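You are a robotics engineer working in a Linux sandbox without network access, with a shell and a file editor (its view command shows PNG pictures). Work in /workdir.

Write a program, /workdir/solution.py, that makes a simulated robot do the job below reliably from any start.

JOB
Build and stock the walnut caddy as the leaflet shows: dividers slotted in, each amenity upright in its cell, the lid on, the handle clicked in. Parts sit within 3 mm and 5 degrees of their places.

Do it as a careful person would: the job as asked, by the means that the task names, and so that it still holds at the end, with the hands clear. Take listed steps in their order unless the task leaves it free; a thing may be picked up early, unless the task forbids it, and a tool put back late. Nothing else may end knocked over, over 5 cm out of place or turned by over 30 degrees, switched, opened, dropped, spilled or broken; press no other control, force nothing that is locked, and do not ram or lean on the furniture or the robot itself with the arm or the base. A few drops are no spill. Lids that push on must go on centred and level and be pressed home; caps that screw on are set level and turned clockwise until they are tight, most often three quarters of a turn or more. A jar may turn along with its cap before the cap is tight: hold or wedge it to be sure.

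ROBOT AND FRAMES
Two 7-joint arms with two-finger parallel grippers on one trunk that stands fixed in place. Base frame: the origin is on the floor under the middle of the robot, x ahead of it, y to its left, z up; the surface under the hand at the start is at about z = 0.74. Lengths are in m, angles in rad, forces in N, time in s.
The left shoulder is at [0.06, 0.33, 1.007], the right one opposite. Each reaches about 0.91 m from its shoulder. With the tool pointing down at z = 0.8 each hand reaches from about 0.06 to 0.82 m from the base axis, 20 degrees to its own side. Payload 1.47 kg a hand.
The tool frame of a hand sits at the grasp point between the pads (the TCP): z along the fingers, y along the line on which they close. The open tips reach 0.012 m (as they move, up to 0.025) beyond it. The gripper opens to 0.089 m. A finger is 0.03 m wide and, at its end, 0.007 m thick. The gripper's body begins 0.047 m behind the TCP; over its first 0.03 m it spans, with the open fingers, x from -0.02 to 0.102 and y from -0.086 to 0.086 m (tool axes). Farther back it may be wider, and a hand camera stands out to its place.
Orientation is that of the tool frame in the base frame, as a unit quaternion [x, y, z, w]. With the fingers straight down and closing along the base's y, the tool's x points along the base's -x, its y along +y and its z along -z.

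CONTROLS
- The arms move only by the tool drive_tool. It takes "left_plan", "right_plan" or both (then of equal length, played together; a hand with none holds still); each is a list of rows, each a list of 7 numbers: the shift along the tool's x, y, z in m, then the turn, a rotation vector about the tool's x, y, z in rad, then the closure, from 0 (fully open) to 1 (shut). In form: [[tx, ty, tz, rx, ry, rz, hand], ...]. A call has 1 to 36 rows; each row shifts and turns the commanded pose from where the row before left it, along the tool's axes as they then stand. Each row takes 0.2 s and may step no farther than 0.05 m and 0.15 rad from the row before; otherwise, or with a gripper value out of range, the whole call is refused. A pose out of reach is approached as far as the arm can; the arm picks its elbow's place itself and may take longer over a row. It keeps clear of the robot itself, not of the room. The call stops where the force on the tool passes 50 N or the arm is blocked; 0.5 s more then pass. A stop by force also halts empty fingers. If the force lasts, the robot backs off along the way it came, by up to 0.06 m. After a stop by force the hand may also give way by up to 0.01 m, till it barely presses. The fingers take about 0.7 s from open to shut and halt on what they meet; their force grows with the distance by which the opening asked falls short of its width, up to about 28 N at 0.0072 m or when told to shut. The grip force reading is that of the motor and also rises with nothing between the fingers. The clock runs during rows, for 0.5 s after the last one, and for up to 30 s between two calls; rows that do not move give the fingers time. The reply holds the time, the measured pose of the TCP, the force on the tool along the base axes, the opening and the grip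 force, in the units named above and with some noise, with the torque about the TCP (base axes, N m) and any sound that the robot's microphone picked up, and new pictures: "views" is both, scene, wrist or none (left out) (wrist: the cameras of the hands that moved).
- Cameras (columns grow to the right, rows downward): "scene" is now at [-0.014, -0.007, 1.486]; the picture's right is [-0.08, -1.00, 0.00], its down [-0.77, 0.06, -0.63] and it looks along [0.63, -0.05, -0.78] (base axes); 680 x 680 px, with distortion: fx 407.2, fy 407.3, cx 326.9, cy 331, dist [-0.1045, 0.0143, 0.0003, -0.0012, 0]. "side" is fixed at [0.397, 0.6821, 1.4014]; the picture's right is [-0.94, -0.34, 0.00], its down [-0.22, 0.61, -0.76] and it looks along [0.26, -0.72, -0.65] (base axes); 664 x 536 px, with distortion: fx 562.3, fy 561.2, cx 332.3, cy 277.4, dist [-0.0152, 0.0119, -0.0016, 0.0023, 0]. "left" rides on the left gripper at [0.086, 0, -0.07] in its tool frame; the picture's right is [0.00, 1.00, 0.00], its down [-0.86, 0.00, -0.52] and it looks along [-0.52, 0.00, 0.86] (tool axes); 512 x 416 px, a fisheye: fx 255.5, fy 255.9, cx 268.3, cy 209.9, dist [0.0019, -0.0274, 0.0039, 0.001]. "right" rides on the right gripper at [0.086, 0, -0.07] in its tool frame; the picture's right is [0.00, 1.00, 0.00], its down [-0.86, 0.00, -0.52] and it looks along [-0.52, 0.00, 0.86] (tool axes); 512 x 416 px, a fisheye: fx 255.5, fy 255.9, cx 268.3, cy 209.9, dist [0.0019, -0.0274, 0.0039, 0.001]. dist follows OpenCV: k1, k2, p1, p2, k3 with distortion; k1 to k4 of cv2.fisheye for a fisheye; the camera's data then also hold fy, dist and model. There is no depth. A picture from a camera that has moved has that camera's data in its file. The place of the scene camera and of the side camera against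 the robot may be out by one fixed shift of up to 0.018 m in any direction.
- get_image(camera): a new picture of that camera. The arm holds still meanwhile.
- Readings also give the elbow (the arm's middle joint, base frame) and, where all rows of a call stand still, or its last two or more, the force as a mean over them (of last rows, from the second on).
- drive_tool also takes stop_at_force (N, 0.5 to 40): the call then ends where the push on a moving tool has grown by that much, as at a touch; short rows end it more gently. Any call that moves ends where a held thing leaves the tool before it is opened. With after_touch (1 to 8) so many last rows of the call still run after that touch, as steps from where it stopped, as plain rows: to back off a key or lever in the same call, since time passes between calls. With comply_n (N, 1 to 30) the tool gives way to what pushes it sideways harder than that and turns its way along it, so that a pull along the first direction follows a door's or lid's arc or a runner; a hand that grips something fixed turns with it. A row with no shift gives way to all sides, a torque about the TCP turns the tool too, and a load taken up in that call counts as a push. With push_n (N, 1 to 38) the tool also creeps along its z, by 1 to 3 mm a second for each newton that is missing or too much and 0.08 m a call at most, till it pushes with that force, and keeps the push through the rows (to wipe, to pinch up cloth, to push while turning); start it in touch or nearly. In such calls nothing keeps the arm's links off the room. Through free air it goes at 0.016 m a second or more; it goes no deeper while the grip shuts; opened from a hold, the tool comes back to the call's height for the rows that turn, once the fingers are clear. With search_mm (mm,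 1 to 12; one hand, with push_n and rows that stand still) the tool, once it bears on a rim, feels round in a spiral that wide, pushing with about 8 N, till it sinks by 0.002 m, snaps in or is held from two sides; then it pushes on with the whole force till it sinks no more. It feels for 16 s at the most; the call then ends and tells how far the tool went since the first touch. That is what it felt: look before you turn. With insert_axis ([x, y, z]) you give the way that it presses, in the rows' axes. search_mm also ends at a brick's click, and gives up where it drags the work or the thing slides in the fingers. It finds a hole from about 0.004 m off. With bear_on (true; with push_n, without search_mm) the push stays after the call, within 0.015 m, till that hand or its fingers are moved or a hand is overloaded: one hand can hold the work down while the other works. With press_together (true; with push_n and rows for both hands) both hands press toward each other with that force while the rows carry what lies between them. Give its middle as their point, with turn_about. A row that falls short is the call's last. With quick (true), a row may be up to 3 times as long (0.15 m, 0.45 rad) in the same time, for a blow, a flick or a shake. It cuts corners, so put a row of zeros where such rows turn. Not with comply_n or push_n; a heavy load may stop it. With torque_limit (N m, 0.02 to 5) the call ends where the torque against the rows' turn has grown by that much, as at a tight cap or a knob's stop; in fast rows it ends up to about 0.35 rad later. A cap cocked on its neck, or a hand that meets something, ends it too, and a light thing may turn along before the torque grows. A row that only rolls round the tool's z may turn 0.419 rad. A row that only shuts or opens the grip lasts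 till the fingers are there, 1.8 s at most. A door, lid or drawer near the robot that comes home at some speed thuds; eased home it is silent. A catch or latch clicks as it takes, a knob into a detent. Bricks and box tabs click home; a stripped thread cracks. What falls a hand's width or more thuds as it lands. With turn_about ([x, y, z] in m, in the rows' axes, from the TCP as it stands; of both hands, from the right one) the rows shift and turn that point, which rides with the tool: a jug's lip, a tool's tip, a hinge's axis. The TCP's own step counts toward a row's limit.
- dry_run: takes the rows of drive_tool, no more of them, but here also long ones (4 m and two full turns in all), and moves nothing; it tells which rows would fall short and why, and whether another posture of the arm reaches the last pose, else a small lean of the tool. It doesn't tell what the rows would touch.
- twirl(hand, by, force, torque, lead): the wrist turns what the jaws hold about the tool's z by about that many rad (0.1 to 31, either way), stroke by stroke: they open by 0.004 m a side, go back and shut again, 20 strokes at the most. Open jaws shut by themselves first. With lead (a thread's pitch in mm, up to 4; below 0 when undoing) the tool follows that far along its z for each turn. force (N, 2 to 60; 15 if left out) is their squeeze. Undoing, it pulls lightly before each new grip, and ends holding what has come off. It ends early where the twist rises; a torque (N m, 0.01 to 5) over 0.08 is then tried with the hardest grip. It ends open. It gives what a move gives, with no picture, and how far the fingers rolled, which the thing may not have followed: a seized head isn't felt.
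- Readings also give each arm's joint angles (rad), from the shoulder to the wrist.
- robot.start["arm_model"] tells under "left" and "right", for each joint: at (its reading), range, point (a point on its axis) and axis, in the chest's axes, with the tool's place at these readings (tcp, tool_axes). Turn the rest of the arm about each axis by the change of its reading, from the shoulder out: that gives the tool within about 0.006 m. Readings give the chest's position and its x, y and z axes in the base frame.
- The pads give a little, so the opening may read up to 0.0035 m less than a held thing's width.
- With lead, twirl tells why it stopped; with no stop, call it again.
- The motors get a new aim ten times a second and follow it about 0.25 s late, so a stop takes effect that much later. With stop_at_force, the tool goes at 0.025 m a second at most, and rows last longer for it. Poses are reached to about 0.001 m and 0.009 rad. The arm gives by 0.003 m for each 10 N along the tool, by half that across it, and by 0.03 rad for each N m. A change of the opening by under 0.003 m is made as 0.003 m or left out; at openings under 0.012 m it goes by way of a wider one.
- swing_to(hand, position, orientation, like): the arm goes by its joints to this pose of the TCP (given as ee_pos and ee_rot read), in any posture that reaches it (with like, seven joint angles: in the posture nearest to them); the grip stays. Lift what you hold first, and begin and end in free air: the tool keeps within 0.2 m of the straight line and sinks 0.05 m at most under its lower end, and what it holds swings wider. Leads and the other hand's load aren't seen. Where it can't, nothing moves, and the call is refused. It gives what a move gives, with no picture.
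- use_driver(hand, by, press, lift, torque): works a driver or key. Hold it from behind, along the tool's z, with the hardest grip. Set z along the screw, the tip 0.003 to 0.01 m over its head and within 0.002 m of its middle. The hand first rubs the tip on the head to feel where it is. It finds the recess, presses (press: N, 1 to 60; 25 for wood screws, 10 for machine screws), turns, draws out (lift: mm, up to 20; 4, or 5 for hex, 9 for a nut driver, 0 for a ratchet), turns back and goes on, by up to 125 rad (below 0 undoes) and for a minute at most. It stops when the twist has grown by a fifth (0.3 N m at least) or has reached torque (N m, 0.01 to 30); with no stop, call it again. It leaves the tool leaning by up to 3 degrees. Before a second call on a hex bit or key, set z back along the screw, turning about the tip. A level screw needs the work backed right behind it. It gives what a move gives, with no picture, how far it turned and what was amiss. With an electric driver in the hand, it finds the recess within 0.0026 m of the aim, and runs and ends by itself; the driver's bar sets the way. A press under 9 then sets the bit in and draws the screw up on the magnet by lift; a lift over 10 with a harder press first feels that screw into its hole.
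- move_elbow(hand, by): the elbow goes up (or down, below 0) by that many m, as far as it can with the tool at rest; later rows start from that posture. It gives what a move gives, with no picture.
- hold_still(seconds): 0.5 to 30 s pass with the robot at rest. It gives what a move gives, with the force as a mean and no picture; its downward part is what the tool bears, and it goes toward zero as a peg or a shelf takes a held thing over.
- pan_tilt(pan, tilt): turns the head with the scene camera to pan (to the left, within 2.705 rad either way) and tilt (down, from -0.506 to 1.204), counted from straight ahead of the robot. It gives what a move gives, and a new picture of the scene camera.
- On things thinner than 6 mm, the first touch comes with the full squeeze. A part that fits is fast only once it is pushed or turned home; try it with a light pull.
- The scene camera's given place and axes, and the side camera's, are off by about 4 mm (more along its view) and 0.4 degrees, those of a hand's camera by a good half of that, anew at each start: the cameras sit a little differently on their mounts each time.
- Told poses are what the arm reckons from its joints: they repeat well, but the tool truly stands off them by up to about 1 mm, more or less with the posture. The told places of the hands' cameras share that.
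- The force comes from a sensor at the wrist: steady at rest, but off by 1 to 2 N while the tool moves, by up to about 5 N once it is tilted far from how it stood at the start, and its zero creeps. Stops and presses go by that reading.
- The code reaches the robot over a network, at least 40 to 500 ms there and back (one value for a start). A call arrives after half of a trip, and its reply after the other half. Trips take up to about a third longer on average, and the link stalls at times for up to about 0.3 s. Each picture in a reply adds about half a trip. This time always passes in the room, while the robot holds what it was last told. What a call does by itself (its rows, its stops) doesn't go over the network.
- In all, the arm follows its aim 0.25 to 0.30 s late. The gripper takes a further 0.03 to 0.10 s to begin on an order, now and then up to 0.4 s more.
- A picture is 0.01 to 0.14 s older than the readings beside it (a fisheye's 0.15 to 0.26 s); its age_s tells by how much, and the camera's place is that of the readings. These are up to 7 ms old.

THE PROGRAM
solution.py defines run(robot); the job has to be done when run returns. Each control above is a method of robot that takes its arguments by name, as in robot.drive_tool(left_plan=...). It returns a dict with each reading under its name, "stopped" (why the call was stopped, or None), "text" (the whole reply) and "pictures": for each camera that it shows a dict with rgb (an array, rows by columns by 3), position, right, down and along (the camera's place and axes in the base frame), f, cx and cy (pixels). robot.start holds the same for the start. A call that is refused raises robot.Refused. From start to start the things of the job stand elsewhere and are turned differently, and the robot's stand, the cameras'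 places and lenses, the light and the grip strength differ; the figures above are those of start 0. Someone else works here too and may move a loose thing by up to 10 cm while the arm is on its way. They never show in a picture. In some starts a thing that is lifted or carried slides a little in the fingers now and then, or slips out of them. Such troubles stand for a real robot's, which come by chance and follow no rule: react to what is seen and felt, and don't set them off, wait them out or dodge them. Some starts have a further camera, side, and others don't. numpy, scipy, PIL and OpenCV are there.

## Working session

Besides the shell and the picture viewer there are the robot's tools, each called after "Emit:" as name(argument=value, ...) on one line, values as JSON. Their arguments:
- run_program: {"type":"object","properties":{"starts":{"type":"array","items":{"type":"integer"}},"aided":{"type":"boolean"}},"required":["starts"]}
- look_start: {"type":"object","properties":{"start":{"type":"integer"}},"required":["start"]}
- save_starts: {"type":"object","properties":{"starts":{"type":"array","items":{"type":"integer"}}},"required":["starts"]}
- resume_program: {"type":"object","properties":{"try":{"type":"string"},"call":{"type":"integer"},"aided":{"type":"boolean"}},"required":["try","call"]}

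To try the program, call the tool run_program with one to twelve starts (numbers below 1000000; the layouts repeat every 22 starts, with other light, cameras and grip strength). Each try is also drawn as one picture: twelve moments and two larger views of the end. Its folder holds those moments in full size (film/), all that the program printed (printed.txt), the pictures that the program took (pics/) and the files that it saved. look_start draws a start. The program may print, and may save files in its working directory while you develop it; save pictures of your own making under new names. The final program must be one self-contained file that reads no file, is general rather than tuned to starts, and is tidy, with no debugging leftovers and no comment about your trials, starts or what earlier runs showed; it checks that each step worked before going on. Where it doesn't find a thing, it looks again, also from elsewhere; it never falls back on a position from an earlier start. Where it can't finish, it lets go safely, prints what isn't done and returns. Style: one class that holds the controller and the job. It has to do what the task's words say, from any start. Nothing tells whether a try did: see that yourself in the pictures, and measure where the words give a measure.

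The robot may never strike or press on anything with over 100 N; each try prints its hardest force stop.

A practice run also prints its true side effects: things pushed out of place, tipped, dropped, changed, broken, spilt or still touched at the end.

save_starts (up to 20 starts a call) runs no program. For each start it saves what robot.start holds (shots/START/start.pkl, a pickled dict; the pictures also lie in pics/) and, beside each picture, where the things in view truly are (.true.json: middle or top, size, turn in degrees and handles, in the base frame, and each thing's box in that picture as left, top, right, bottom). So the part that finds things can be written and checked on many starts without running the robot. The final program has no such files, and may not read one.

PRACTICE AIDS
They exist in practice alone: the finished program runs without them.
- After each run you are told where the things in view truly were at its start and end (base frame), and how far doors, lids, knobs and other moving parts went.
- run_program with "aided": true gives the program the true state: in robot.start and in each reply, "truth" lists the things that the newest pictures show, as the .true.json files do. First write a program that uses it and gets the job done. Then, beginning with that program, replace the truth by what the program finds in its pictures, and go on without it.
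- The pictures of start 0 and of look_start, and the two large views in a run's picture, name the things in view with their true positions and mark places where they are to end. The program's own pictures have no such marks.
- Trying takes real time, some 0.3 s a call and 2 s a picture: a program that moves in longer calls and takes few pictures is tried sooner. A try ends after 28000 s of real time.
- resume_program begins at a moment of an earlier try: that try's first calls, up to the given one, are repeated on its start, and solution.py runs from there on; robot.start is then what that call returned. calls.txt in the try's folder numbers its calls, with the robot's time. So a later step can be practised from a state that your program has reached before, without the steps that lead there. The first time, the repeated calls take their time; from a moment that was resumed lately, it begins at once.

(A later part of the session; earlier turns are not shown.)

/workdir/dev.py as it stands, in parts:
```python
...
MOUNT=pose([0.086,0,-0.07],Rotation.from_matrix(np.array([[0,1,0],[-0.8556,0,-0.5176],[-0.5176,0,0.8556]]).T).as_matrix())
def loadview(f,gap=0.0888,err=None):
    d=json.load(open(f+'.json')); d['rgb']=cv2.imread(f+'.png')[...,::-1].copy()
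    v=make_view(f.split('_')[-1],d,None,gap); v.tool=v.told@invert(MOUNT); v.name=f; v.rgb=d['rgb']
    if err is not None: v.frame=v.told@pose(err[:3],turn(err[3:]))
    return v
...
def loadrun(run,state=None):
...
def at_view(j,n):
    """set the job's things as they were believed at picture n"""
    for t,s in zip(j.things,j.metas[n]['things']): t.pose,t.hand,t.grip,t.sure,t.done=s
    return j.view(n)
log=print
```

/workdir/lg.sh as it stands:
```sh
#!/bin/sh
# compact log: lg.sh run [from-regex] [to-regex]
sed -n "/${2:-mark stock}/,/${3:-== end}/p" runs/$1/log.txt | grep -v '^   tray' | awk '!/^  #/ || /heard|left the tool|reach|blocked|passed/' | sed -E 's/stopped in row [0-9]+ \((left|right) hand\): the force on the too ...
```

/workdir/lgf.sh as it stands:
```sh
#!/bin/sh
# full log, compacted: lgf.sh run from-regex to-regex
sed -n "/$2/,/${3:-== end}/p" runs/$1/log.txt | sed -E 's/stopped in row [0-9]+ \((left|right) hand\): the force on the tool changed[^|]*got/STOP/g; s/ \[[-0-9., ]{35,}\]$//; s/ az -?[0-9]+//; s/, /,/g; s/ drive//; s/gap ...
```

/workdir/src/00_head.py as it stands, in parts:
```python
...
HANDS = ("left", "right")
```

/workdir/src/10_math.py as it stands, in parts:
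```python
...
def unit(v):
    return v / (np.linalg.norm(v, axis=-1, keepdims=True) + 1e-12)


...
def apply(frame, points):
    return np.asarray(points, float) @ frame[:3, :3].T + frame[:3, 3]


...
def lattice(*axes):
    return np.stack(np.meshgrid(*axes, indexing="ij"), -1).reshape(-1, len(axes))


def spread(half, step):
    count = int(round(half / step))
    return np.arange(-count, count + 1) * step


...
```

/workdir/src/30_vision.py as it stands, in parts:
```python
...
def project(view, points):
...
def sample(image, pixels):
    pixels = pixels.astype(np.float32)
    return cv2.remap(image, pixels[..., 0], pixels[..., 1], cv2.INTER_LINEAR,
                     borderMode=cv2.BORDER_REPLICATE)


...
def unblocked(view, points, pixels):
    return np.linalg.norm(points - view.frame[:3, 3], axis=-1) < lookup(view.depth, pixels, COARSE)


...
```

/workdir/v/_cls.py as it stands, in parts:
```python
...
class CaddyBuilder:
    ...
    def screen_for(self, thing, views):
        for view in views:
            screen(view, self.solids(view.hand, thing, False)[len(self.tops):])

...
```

View /workdir/v/a.png

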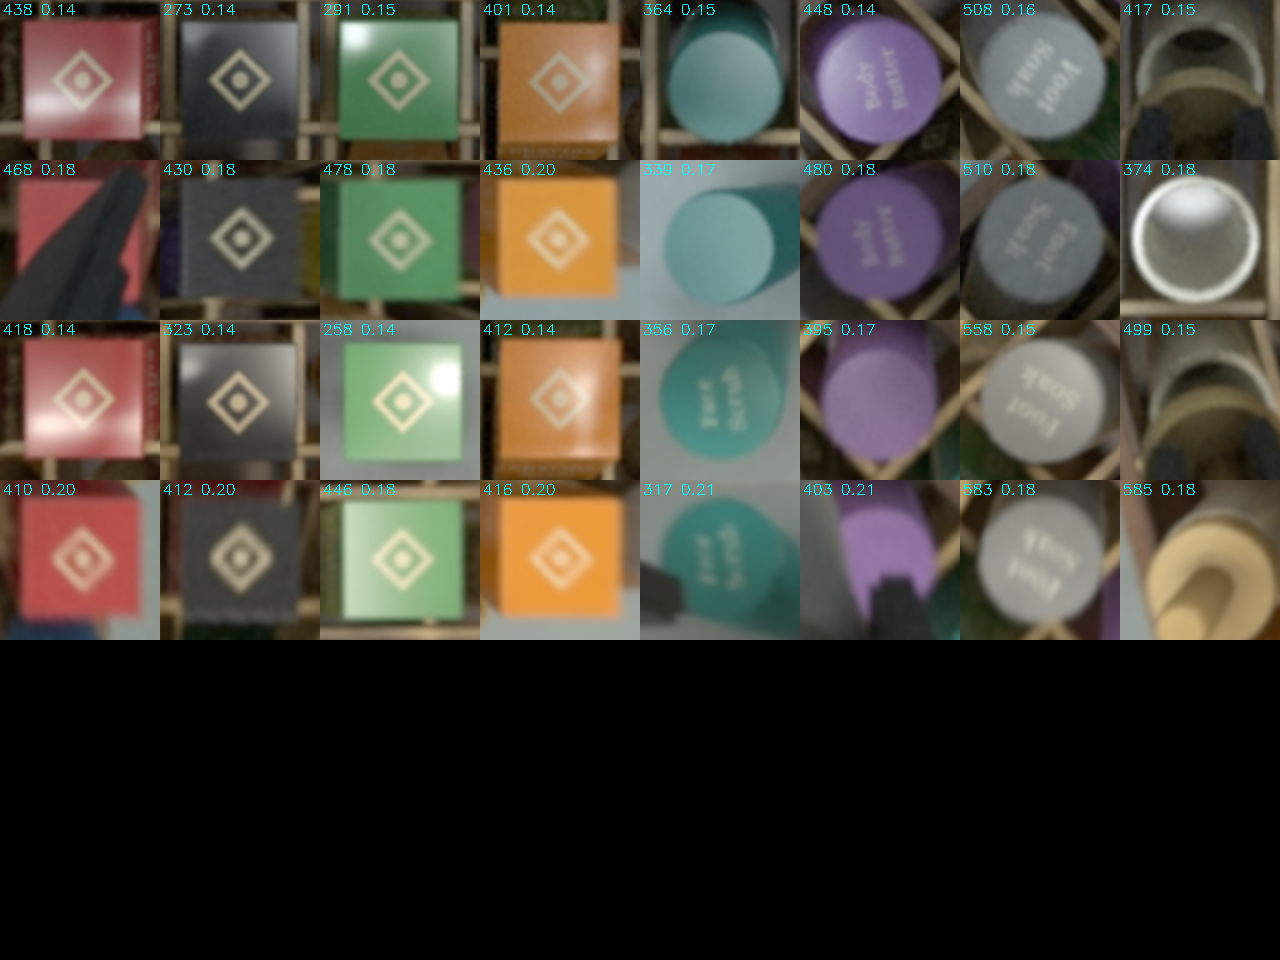

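```bash
cd /workdir && N=30 W=220 ./lgf.sh 019_start30 "mark stock"; grep -l "left the tool" runs/*/log.txt; grep -h "left the tool" runs/*/log.txt | cut -c1-120; grep -c . runs/019_start30/log.txt; tail -5 runs/019_start30/log.txt | cut -c1-200
```

```text
== mark stock call 54 t101 cpu 32
   misfit long divider 149.4 0.1
 plan long divider True r (sl0 w2.0 r12.9)>(sl0 w2.2 r12.7) c0.3 g22
  #55 t137 r [0.6802,-0.015,0.8508] e[0.4 -0.4 1.3|2 -1 -1] F [0.0,0.4,0.2] T [-0.06,0.0,0.0] 0.0259 0.0
   track long divider [0.6804 -0.0145 0.7520] tilt 0.2 yaw 90.0 1.11 moved [ 0.6  0.  -0. ]
  #57 t140 r [0.6804,-0.0149,0.8204] e[0.1 -0.3 0.9|0 2 -1] F [0.0,0.5,-0.1] T [-0.06,0.0,-0.01] 0.0259 0.0
  #58 t142 r [0.6805,-0.0143,0.7909] e[0.2 0.3 1.4|2 0 -1] F [0.2,0.6,0.2] T [-0.08,0.03,0.0] 0.0259 0.1
  #59 t144 r [0.6805,-0.0144,0.791] e[0.2 0.2 1.5|2 0 -1] F [0.2,0.5,0.2] T [-0.06,0.03,0.0] 0.004 26.3
   grip 0.004 26.3 [0.2 0.5 0.2]
  #60 t146 r [0.6802,-0.0146,0.8449] e[-0.1 -0.0 -4.6|0 2 -1] F [0.3,0.5,0.0] T [-0.07,0.04,-0.01] 0.0 22.3 stopped in row 6 (right hand): the held thing left the tool; the commanded pose is now the measured one stopped 
  #61 t149 r [0.6802,-0.0153,0.9051] e[0.0 -0.7 0.2|1 -1 -0] F [0.0,0.1,0.3] T [-0.01,0.01,-0.01] 0.0 22.4
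  #62 t153 r [0.6597,-0.0163,0.8876] e[-0.1 -0.1 0.2|-3 1 -2] F [-0.2,0.5,0.5] T [-0.07,0.0,-0.03] 0.0889 0.0
  #64 t157 r [0.6695,0.0023,0.8872] e[-0.2 -0.5 -0.2|3 -1 -3] F [0.3,0.7,0.6] T [-0.08,0.05,-0.02] 0.0889 0.1
   find long divider 2 [0.6715 -0.0143 0.7424] tilt 7.9 yaw 90.0 0.85
   misfit long divider 144.2 7.9
 plan long divider True r (sl4 w2.0 r2.6)>(sl0 w2.2 r12.7) c1.9 g7
  #66 t162 r [0.6736,-0.0139,0.8399] e[-0.5 0.4 0.0|-0 0 0] F [0.0,0.3,0.1] T [-0.03,0.0,0.0] 0.0104 0.0
   track long divider [0.6722 -0.0146 0.7424] tilt 7.9 yaw 90.1 0.61 moved [ 0.7 -0.3 -0. ]
  #68 t165 r [0.6749,-0.0143,0.81] e[0.2 0.3 0.1|-0 0 -1] F [0.0,0.4,0.1] T [-0.05,0.0,0.01] 0.0104 0.0
  #69 t168 r [0.6741,-0.0143,0.7905] e[-0.6 0.3 10.6|-0 3 0] F [-0.9,0.3,1.1] T [-0.03,0.06,0.0] 0.0108 0.8 STOP
  #70 t170 r [0.6742,-0.0146,0.84] e[0.1 -0.3 0.1|-0 0 0] F [0.1,0.5,0.2] T [-0.07,0.01,0.0] 0.0104 0.0
  #71 t174 r [0.6538,-0.0162,0.8874] e[-0.1 -0.1 -0.0|1 -5 -2] F [0.1,0.6,0.0] T [-0.09,0.01,-0.03] 0.0889 0.0
  #73 t178 r [0.6632,0.0028,0.8877] e[-0.4 -0.1 0.3|4 -3 -2] F [0.3,0.4,0.3] T [-0.04,0.04,-0.01] 0.0889 0.1
   find long divider 2 [0.6720 -0.0144 0.7422] tilt 7.8 yaw 90.0 0.89
   misfit long divider 144.7 7.8
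 plan long divider True r (sl4 w2.0 r2.4)>(sl0 w2.2 r12.7) c1.9 g7
  #75 t183 r [0.6747,-0.0144,0.8401] e[0.1 0.0 0.4|-4 1 -2] F [0.0,0.4,0.1] T [-0.06,0.0,0.0] 0.0108 0.1
   track long divider [0.6735 -0.0148 0.7422] tilt 7.8 yaw 90.7 0.58 moved [ 1.5 -0.4 -0. ]
  #77 t186 r [0.677,-0.0146,0.8095] e[1.0 0.2 -0.2|-2 -0 -6] F [0.2,0.2,0.2] T [-0.03,0.03,0.01] 0.0108 0.0
  #78 t188 r [0.6764,-0.0142,0.7923] e[0.4 0.6 12.6|-5 -0 -6] F [0.1,0.2,0.7] T [-0.05,0.07,0.01] 0.0108 0.4 STOP
runs/019_start30/log.txt
runs/019_start35/log.txt
  #60 t146 drive r [0.6802, -0.0146, 0.8449] e[-0.1 -0.0 -4.6|0 2 -1] F [0.3, 0.5, 0.0] T [-0.07, 0.04, -0.01] gap 0.0 2
  #156 t352 drive l [0.5716, 0.1708, 0.8494] e[12.4 64.7 -0.3|4 -4 -0] F [-0.2, 0.4, 0.0] T [-0.05, -0.03, 0.01] gap 0.0
  #313 t699 drive l [0.5489, -0.3286, 0.8298] e[-0.8 -0.1 -0.9|-2 3 3] F [0.0, -3.0, -0.6] T [0.2, 0.0, 0.01] gap 0.0 23
199
  #190 t433 swing r [0.5407, -0.0836, 1.0309]  F [-0.2, 0.3, -0.5] T [-0.03, -0.02, 0.0] gap 0.0889 0.0   
  #191 t436 drive r [0.6755, -0.0141, 0.8093] e[-0.4 0.4 0.1|-1 -1 4] F [0.0, 0.3, 0.2] T [-0.02, 0.0, 0.0] gap 0.0108 0.1   
   track long divider [0.6748 -0.0158 0.7418] tilt 5.0 az 0 yaw 90.3 0.43 moved [ 2.2 -1.2 -0. ]
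GAVE UP the long divider won't go to its place
== end 192 436.4 50.615277677
```

View /workdir/runs/019_start30/film.png

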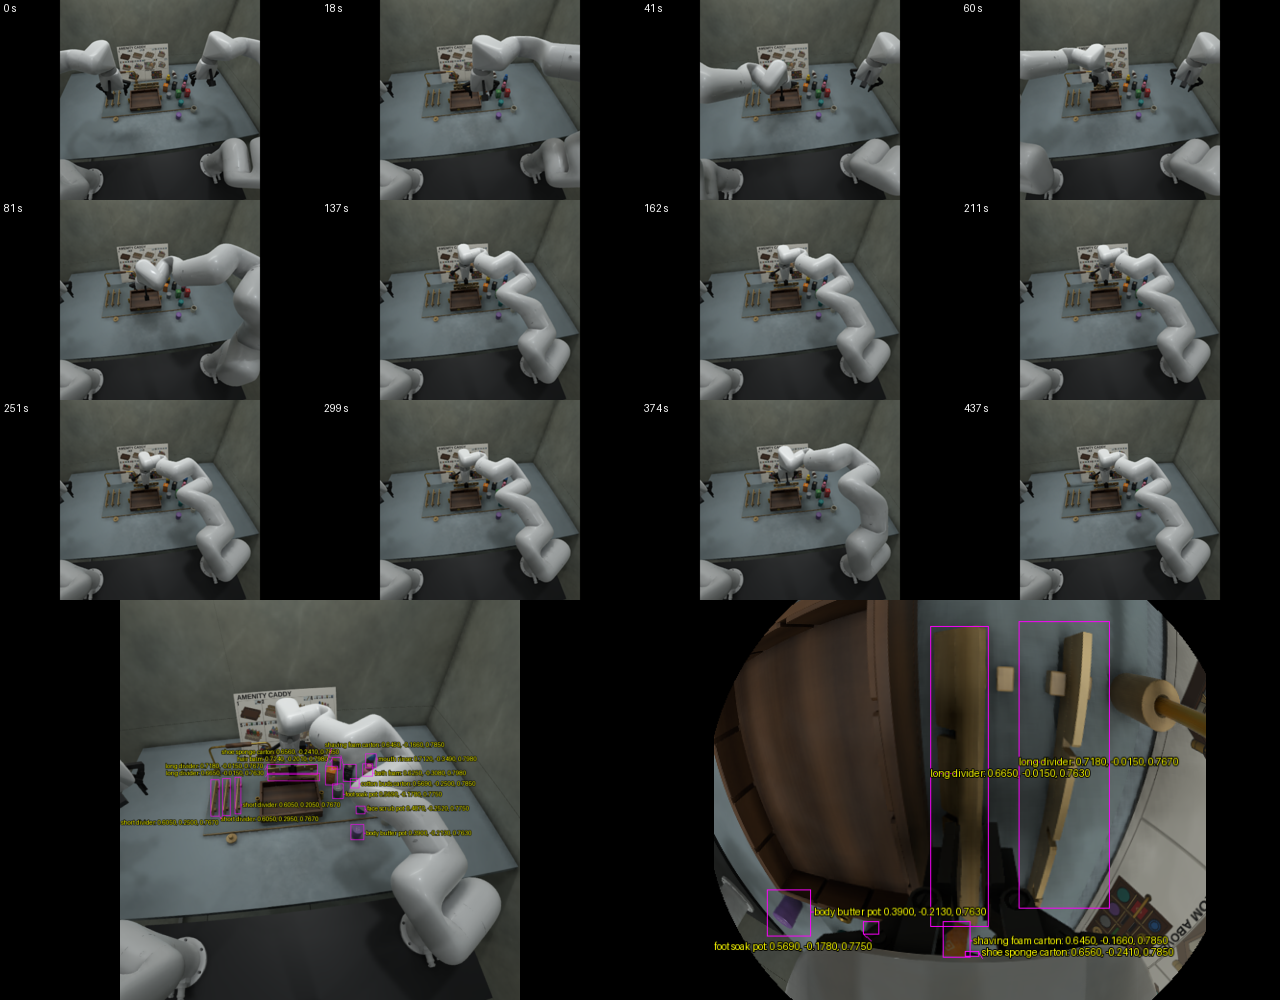

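```bash
cd /workdir && ./lg.sh 019_start35 "mark short divider call 147" "mark hair balm" | head -40; N=14 W=200 ./lgf.sh 019_start35 "mark short divider call 147"; for r in 004 005 006 007 009; do echo $r; grep -n -i -E "slip|thud|left the" runs/${r}_start0/*.txt | head -3 | cut -c1-200; done
```

```text
== mark short divider call 147 t328 cpu 43
   misfit short divider 243.8 0.1
 plan short divider True l (sl0 w3.1 r13.0)>(sl0 w3.6 r8.6) c0.3 g22
   track short divider [0.6047 0.3443 0.7522] tilt 0.0 yaw -0.2 1.08 moved [ 0. -1. -0.]
   grip 0.0041 25.5 [-0.7  0.9  0. ]
  #156 t352 drive l [0.5716, 0.1708, 0.8494]  F [-0.2, 0.4, 0.0] T [-0.05, -0.03, 0.01] gap 0.0 22.9 stopped in row 8 (left hand): the held thing left
   find short divider 2 [0.5839 0.2358 0.7523] tilt 0.1 yaw -0.2 1.25
   misfit short divider 132.4 0.1
 plan short divider True l (sl0 w3.3 r13.1)>(sl0 w3.6 r8.6) c0.2 g22
   track short divider [0.5843 0.2350 0.7523] tilt 0.1 yaw -0.1 1.19 moved [ 0.4 -0.8 -0. ]
   grip 0.0041 26.0 [-0.2  0.4  0.2]
   load right 2 shift [ 1.   0.4 -0.9] turn [-0.  -0.4 -0.2] [1.02 1.01]
   tipping 0 0.05
   slot 0 1 [-0.1 -0.2 -0.2]
   track short divider [0.5588 0.1060 0.7629] tilt 0.1 yaw 179.8 1.01 moved [-0.2  0.1  0. ]
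   misfit short divider 0.3 0.2
== mark short divider call 183 t413 cpu 45
   misfit mouth rinse 504.0 92.2
 plan mouth rinse True r (sl57 w1.2 r3.9)>(sl35 w1.2 r6.2) c3.0 g22
   track mouth rinse [0.7060 -0.3152 0.7586] tilt 88.1 yaw 87.8 0.92 moved [ 1.2 -0.6 -0.3]
   grip 0.0321 27.6 [1.7 1.1 0.6]
   load right 1 shift [-1.7 -0.2  1.9] turn [ 0.2  0.9 -0.1] [1.04 1.05]
   in [0. 0. 0.] [ 0.3 -0.   0.9]
   track mouth rinse [0.6094 0.1325 0.7632] tilt 0.3 yaw -15.2 0.85 moved [ 0.2 -0.9 -0. ]
   misfit mouth rinse 1.4 0.3
== mark mouth rinse call 200 t457 cpu 46
   misfit hair balm 243.8 0.1
 plan hair balm True r (sl10 w0.9 r30.0)>(sl10 w0.7 r13.0) c0.4 g22
   track hair balm [0.7305 -0.1280 0.7527] tilt 0.2 yaw 0.0 1.06 moved [-1.7  1.1 -0. ]
   grip 0.0209 28.1 [0.4 0.7 0.1]
   load right 1 shift [-0.6 -0.6  0.1] turn [ 0.3  0.  -0.1] [0.93 0.94]
   in [0. 0. 0.] [0.3 0.9 1.1]
   track hair balm [0.6104 0.0810 0.7622] tilt 0.2 yaw -0.2 1.04 moved [ 0.4 -0.7 -0. ]
   misfit hair balm 0.6 0.2
== mark hair balm call 213 t483 cpu 46
== mark short divider call 147 t328 cpu 43
   misfit short divider 243.8 0.1
 plan short divider True l (sl0 w3.1 r13.0)>(sl0 w3.6 r8.6) c0.3 g22
  #148 t331 r [0.5068,-0.056,1.03] e[-0.7 -0.7 0.0|-0 2 2] F [1.3,0.8,0.1] T [-0.12,0.18,0.09] 0.0888 0.0
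  #149 t337 swing r [0.4,-0.42,1.0299]  F [0.4,0.2,-0.1] T [-0.03,0.07,0.0] 0.0888 0.1
  #150 t340 l [0.6048,0.3451,0.8494] e[0.1 -0.2 -0.3|-5 1 -2] F [-0.6,0.5,-0.1] T [-0.06,-0.08,0.01] 0.026 0.0
   track short divider [0.6047 0.3443 0.7522] tilt 0.0 yaw -0.2 1.08 moved [ 0. -1. -0.]
  #152 t343 l [0.6046,0.3445,0.8191] e[-0.1 0.2 -0.6|-5 1 3] F [-0.2,0.4,0.0] T [-0.04,-0.02,0.01] 0.026 0.0
  #153 t346 l [0.6049,0.3442,0.7892] e[0.2 -0.1 -0.5|-5 1 3] F [-0.4,0.3,0.0] T [-0.04,-0.06,0.0] 0.026 0.1
  #154 t347 l [0.6049,0.3444,0.7893] e[0.2 0.1 -0.4|-5 1 3] F [-0.7,0.9,0.0] T [0.0,-0.07,0.04] 0.0041 25.5
   grip 0.0041 25.5 [-0.7  0.9  0. ]
  #155 t350 l [0.6046,0.3443,0.8497] e[-0.1 -0.0 -0.0|-5 1 3] F [-0.4,0.3,-0.3] T [-0.03,-0.04,0.0] 0.0041 26.2
  #156 t352 l [0.5716,0.1708,0.8494] e[12.4 64.7 -0.3|4 -4 -0] F [-0.2,0.4,0.0] T [-0.05,-0.03,0.01] 0.0 22.9 stopped in row 8 (left hand): the held thing left the tool; the commanded pose is now the 
  #157 t354 l [0.5717,0.1711,0.9089] e[0.1 0.3 -0.5|-2 2 0] F [-0.4,0.3,-0.1] T [-0.03,-0.06,0.0] 0.0 22.8
004
005
006
007
009
runs/009_start0/printed.txt:32:  #64 t159 drive l [0.6799, 0.0347, 0.8501] F [-0.1, -0.1, -0.3] gap 0.0 23.4 stopped in row 8 (left hand): the held thing left the tool; the commanded pose is now the m
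```

```bash
cd /workdir && cat > t.py <<'EOF'
from dev import *
def busy(v,frame,h,sign,half=0.012):
    ax=spread(half+0.003,0.001); n=len(ax)
    P=apply(frame,lattice(ax,ax,[h])); px=project(v,P)
    eye=v.frame[:3,3]-P.mean(0); cos=sign*unit(eye)@frame[:3,2]
    inner=(np.linalg.norm(lattice(ax,ax),axis=1)<half)
    if not unblocked(v,P,px).all(): return None
    im=np.log(sample(v.image,px.reshape(n,n,2))+4)
    out=[]
    for ch in (im.mean(2),):
        d=cv2.GaussianBlur(ch,(0,0),0.7)-cv2.GaussianBlur(ch,(0,0),1.8)
        out.append(100*np.median(np.abs(d.ravel()[inner])))
    d=cv2.GaussianBlur(im,(0,0),0.7)-cv2.GaussianBlur(im,(0,0),1.8)
    out.append(100*np.median(np.linalg.norm(d.reshape(-1,3)[inner],axis=1)))
    return np.linalg.norm(eye),cos,out
for run in ('019_start35','019_start39','019_start36','019_start23'):
    j=loadrun(run); res={}
    for n,m in j.metas.items():
        if n<56: continue
        v=None
        for idx in range(4,11):
            t=j.amenities[idx]; k=[i for i,x in enumerate(j.things) if x is t][0]
            P,hand,grip,sure,done=m['things'][k]
            if P is None or hand or not sure: continue
            C=m['tool']@MOUNT
            for h,sign in ((t.shape.height,1),(0,-1)):
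                d=C[:3,3]-apply(P,[0,0,h])
                if sign*unit(d)@P[:3,2]<0.5 or -unit(d)@C[:3,2]<0.8 or np.linalg.norm(d)>0.27: continue
                if v is None: v=at_view(j,n)
                j.screen_for(t,[v]); r=busy(v,P,h,sign)
                if r: res.setdefault((t.name,sign,P[2,2]>0.9),[]).append((round(r[0],2),round(r[1],1),round(r[2][0],2)))
    for k,r in res.items():
        r.sort(key=lambda x:x[2]); print(run[4:],k,len(r),r[:2],r[len(r)//2],r[-2:])
EOF
python t.py 2>&1 | sed 's/np.float..//g; s/np.//g; s/[()]//g' | cut -c1-170
```

```text
start35 'shoe sponge', 1, True_ 33 [0.22, 0.7, 1.65, 0.19, 1.0, 7.89] 0.16, 0.7, 12.23 [0.2, 0.6, 14.51, 0.2, 0.6, 14.77]
start35 'shaving foam', 1, True_ 26 [0.26, 1.0, 2.32, 0.23, 0.5, 2.82] 0.19, 0.6, 4.19 [0.16, 0.9, 5.29, 0.18, 0.6, 6.72]
start35 'sewing kit', 1, True_ 22 [0.17, 0.6, 1.78, 0.13, 0.9, 4.31] 0.19, 0.6, 6.56 [0.16, 0.9, 7.42, 0.14, 1.0, 7.9]
start35 'cotton buds', 1, True_ 23 [0.22, 0.5, 3.63, 0.27, 1.0, 3.85] 0.18, 0.7, 5.76 [0.16, 0.8, 6.89, 0.16, 0.8, 7.16]
start35 'foot soak', 1, True_ 29 [0.16, 1.0, 1.58, 0.16, 0.9, 1.63] 0.19, 0.8, 2.21 [0.18, 0.8, 2.78, 0.18, 0.8, 2.88]
start35 'body butter', 1, True_ 27 [0.16, 0.9, 1.38, 0.15, 0.9, 1.5] 0.17, 0.8, 2.14 [0.16, 0.7, 2.39, 0.21, 0.8, 2.47]
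start35 'face scrub', 1, True_ 25 [0.15, 0.9, 0.22, 0.16, 0.9, 0.24] 0.15, 0.9, 0.47 [0.25, 0.6, 0.74, 0.25, 0.6, 0.75]
start39 'shaving foam', 1, True_ 18 [0.24, 0.5, 2.65, 0.14, 0.9, 3.22] 0.19, 0.6, 3.82 [0.16, 0.9, 5.03, 0.16, 1.0, 5.45]
start39 'sewing kit', 1, True_ 13 [0.18, 0.7, 1.9, 0.24, 0.5, 3.98] 0.19, 0.6, 6.11 [0.17, 1.0, 7.1, 0.16, 0.9, 7.66]
start39 'foot soak', 1, True_ 26 [0.27, 0.6, 1.1, 0.16, 1.0, 1.49] 0.18, 0.7, 1.96 [0.19, 0.8, 2.4, 0.18, 0.8, 2.51]
start39 'cotton buds', 1, True_ 20 [0.25, 0.5, 3.02, 0.18, 0.9, 3.38] 0.18, 0.7, 5.26 [0.16, 0.9, 6.12, 0.14, 1.0, 6.54]
start39 'face scrub', 1, True_ 7 [0.25, 0.6, 2.32, 0.16, 0.9, 2.58] 0.18, 0.8, 3.4 [0.18, 0.9, 4.38, 0.15, 0.9, 4.87]
start39 'shoe sponge', 1, True_ 16 [0.22, 0.7, 1.51, 0.19, 1.0, 7.32] 0.16, 0.9, 10.28 [0.18, 0.7, 11.22, 0.18, 0.7, 11.56]
start39 'body butter', 1, True_ 20 [0.18, 0.9, 0.12, 0.2, 0.9, 0.12] 0.17, 0.9, 0.26 [0.18, 0.7, 0.37, 0.21, 0.7, 0.39]
start23 'shoe sponge', 1, True_ 1 [0.22, 0.8, 15.1] 0.22, 0.8, 15.1 [0.22, 0.8, 15.1]
start23 'shaving foam', 1, True_ 1 [0.19, 0.9, 4.77] 0.19, 0.9, 4.77 [0.19, 0.9, 4.77]
```

```bash
cd /workdir && cat > t2.py <<'EOF'
from dev import *
out=[]
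for i in range(24):
    for h in HANDS:
        v=loadview(f'shots/{i}/pics/000_{h}')
        g=v.image.mean(2); d=np.abs(cv2.GaussianBlur(g,(0,0),1.0)-cv2.GaussianBlur(g,(0,0),2.5))[60:360,100:420]
        b=g[60:360,100:420]
        out.append((round(float(np.percentile(d[b>50],30)),2),round(float(np.median(b))),i,h[0]))
print(sorted(out))
for run in ('019_start35','019_start39'):
    for h in HANDS:
        v=loadview(f'runs/{run}/pics/000_{h}')
        g=v.image.mean(2); d=np.abs(cv2.GaussianBlur(g,(0,0),1.0)-cv2.GaussianBlur(g,(0,0),2.5))[60:360,100:420]
        b=g[60:360,100:420]; print(run,h,np.percentile(d[b>50],30),np.median(b))
EOF
python t2.py; python -c "import mujoco" 2>&1 | tail -1
```

```text
[(0.12, 76, 17, 'r'), (0.14, 102, 16, 'r'), (0.15, 113, 5, 'r'), (0.18, 89, 6, 'r'), (0.19, 100, 3, 'r'), (0.22, 94, 1, 'r'), (0.22, 100, 12, 'r'), (0.23, 84, 20, 'r'), (0.24, 100, 22, 'l'), (0.25, 93, 11, 'r'), (0.26, 91, 0, 'r'), (0.26, 105, 23, 'r'), (0.26, 123, 13, 'l'), (0.26, 126, 10, 'r'), (0.26, 131, 15, 'r'), (0.26, 133, 19, 'r'), (0.28, 63, 1, 'l'), (0.29, 91, 16, 'l'), (0.29, 93, 0, 'l'), (0.31, 96, 23, 'l'), (0.31, 116, 4, 'r'), (0.31, 124, 2, 'r'), (0.32, 103, 19, 'l'), (0.32, 107, 8, 'l'), (0.33, 109, 7, 'r'), (0.34, 94, 21, 'r'), (0.35, 116, 8, 'r'), (0.35, 123, 9, 'r'), (0.36, 96, 11, 'l'), (0.36, 99, 18, 'l'), (0.36, 103, 22, 'r'), (0.37, 144, 10, 'l'), (0.38, 94, 20, 'l'), (0.38, 100, 7, 'l'), (0.38, 102, 9, 'l'), (0.38, 103, 21, 'l'), (0.38, 107, 14, 'r'), (0.38, 113, 18, 'r'), (0.38, 123, 5, 'l'), (0.4, 84, 17, 'l'), (0.43, 104, 6, 'l'), (0.44, 112, 4, 'l'), (0.44, 136, 13, 'r'), (0.45, 85, 12, 'l'), (0.45, 102, 15, 'l'), (0.45, 106, 3, 'l'), (0.45, 171, 2, 'l'), (0.48, 121, 14, 'l')]
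019_start35 left 0.40081796 88.15456
019_start35 right 0.31852418 118.90683
019_start39 left 0.4116562 108.16528
019_start39 right 0.14346313 123.30524
```

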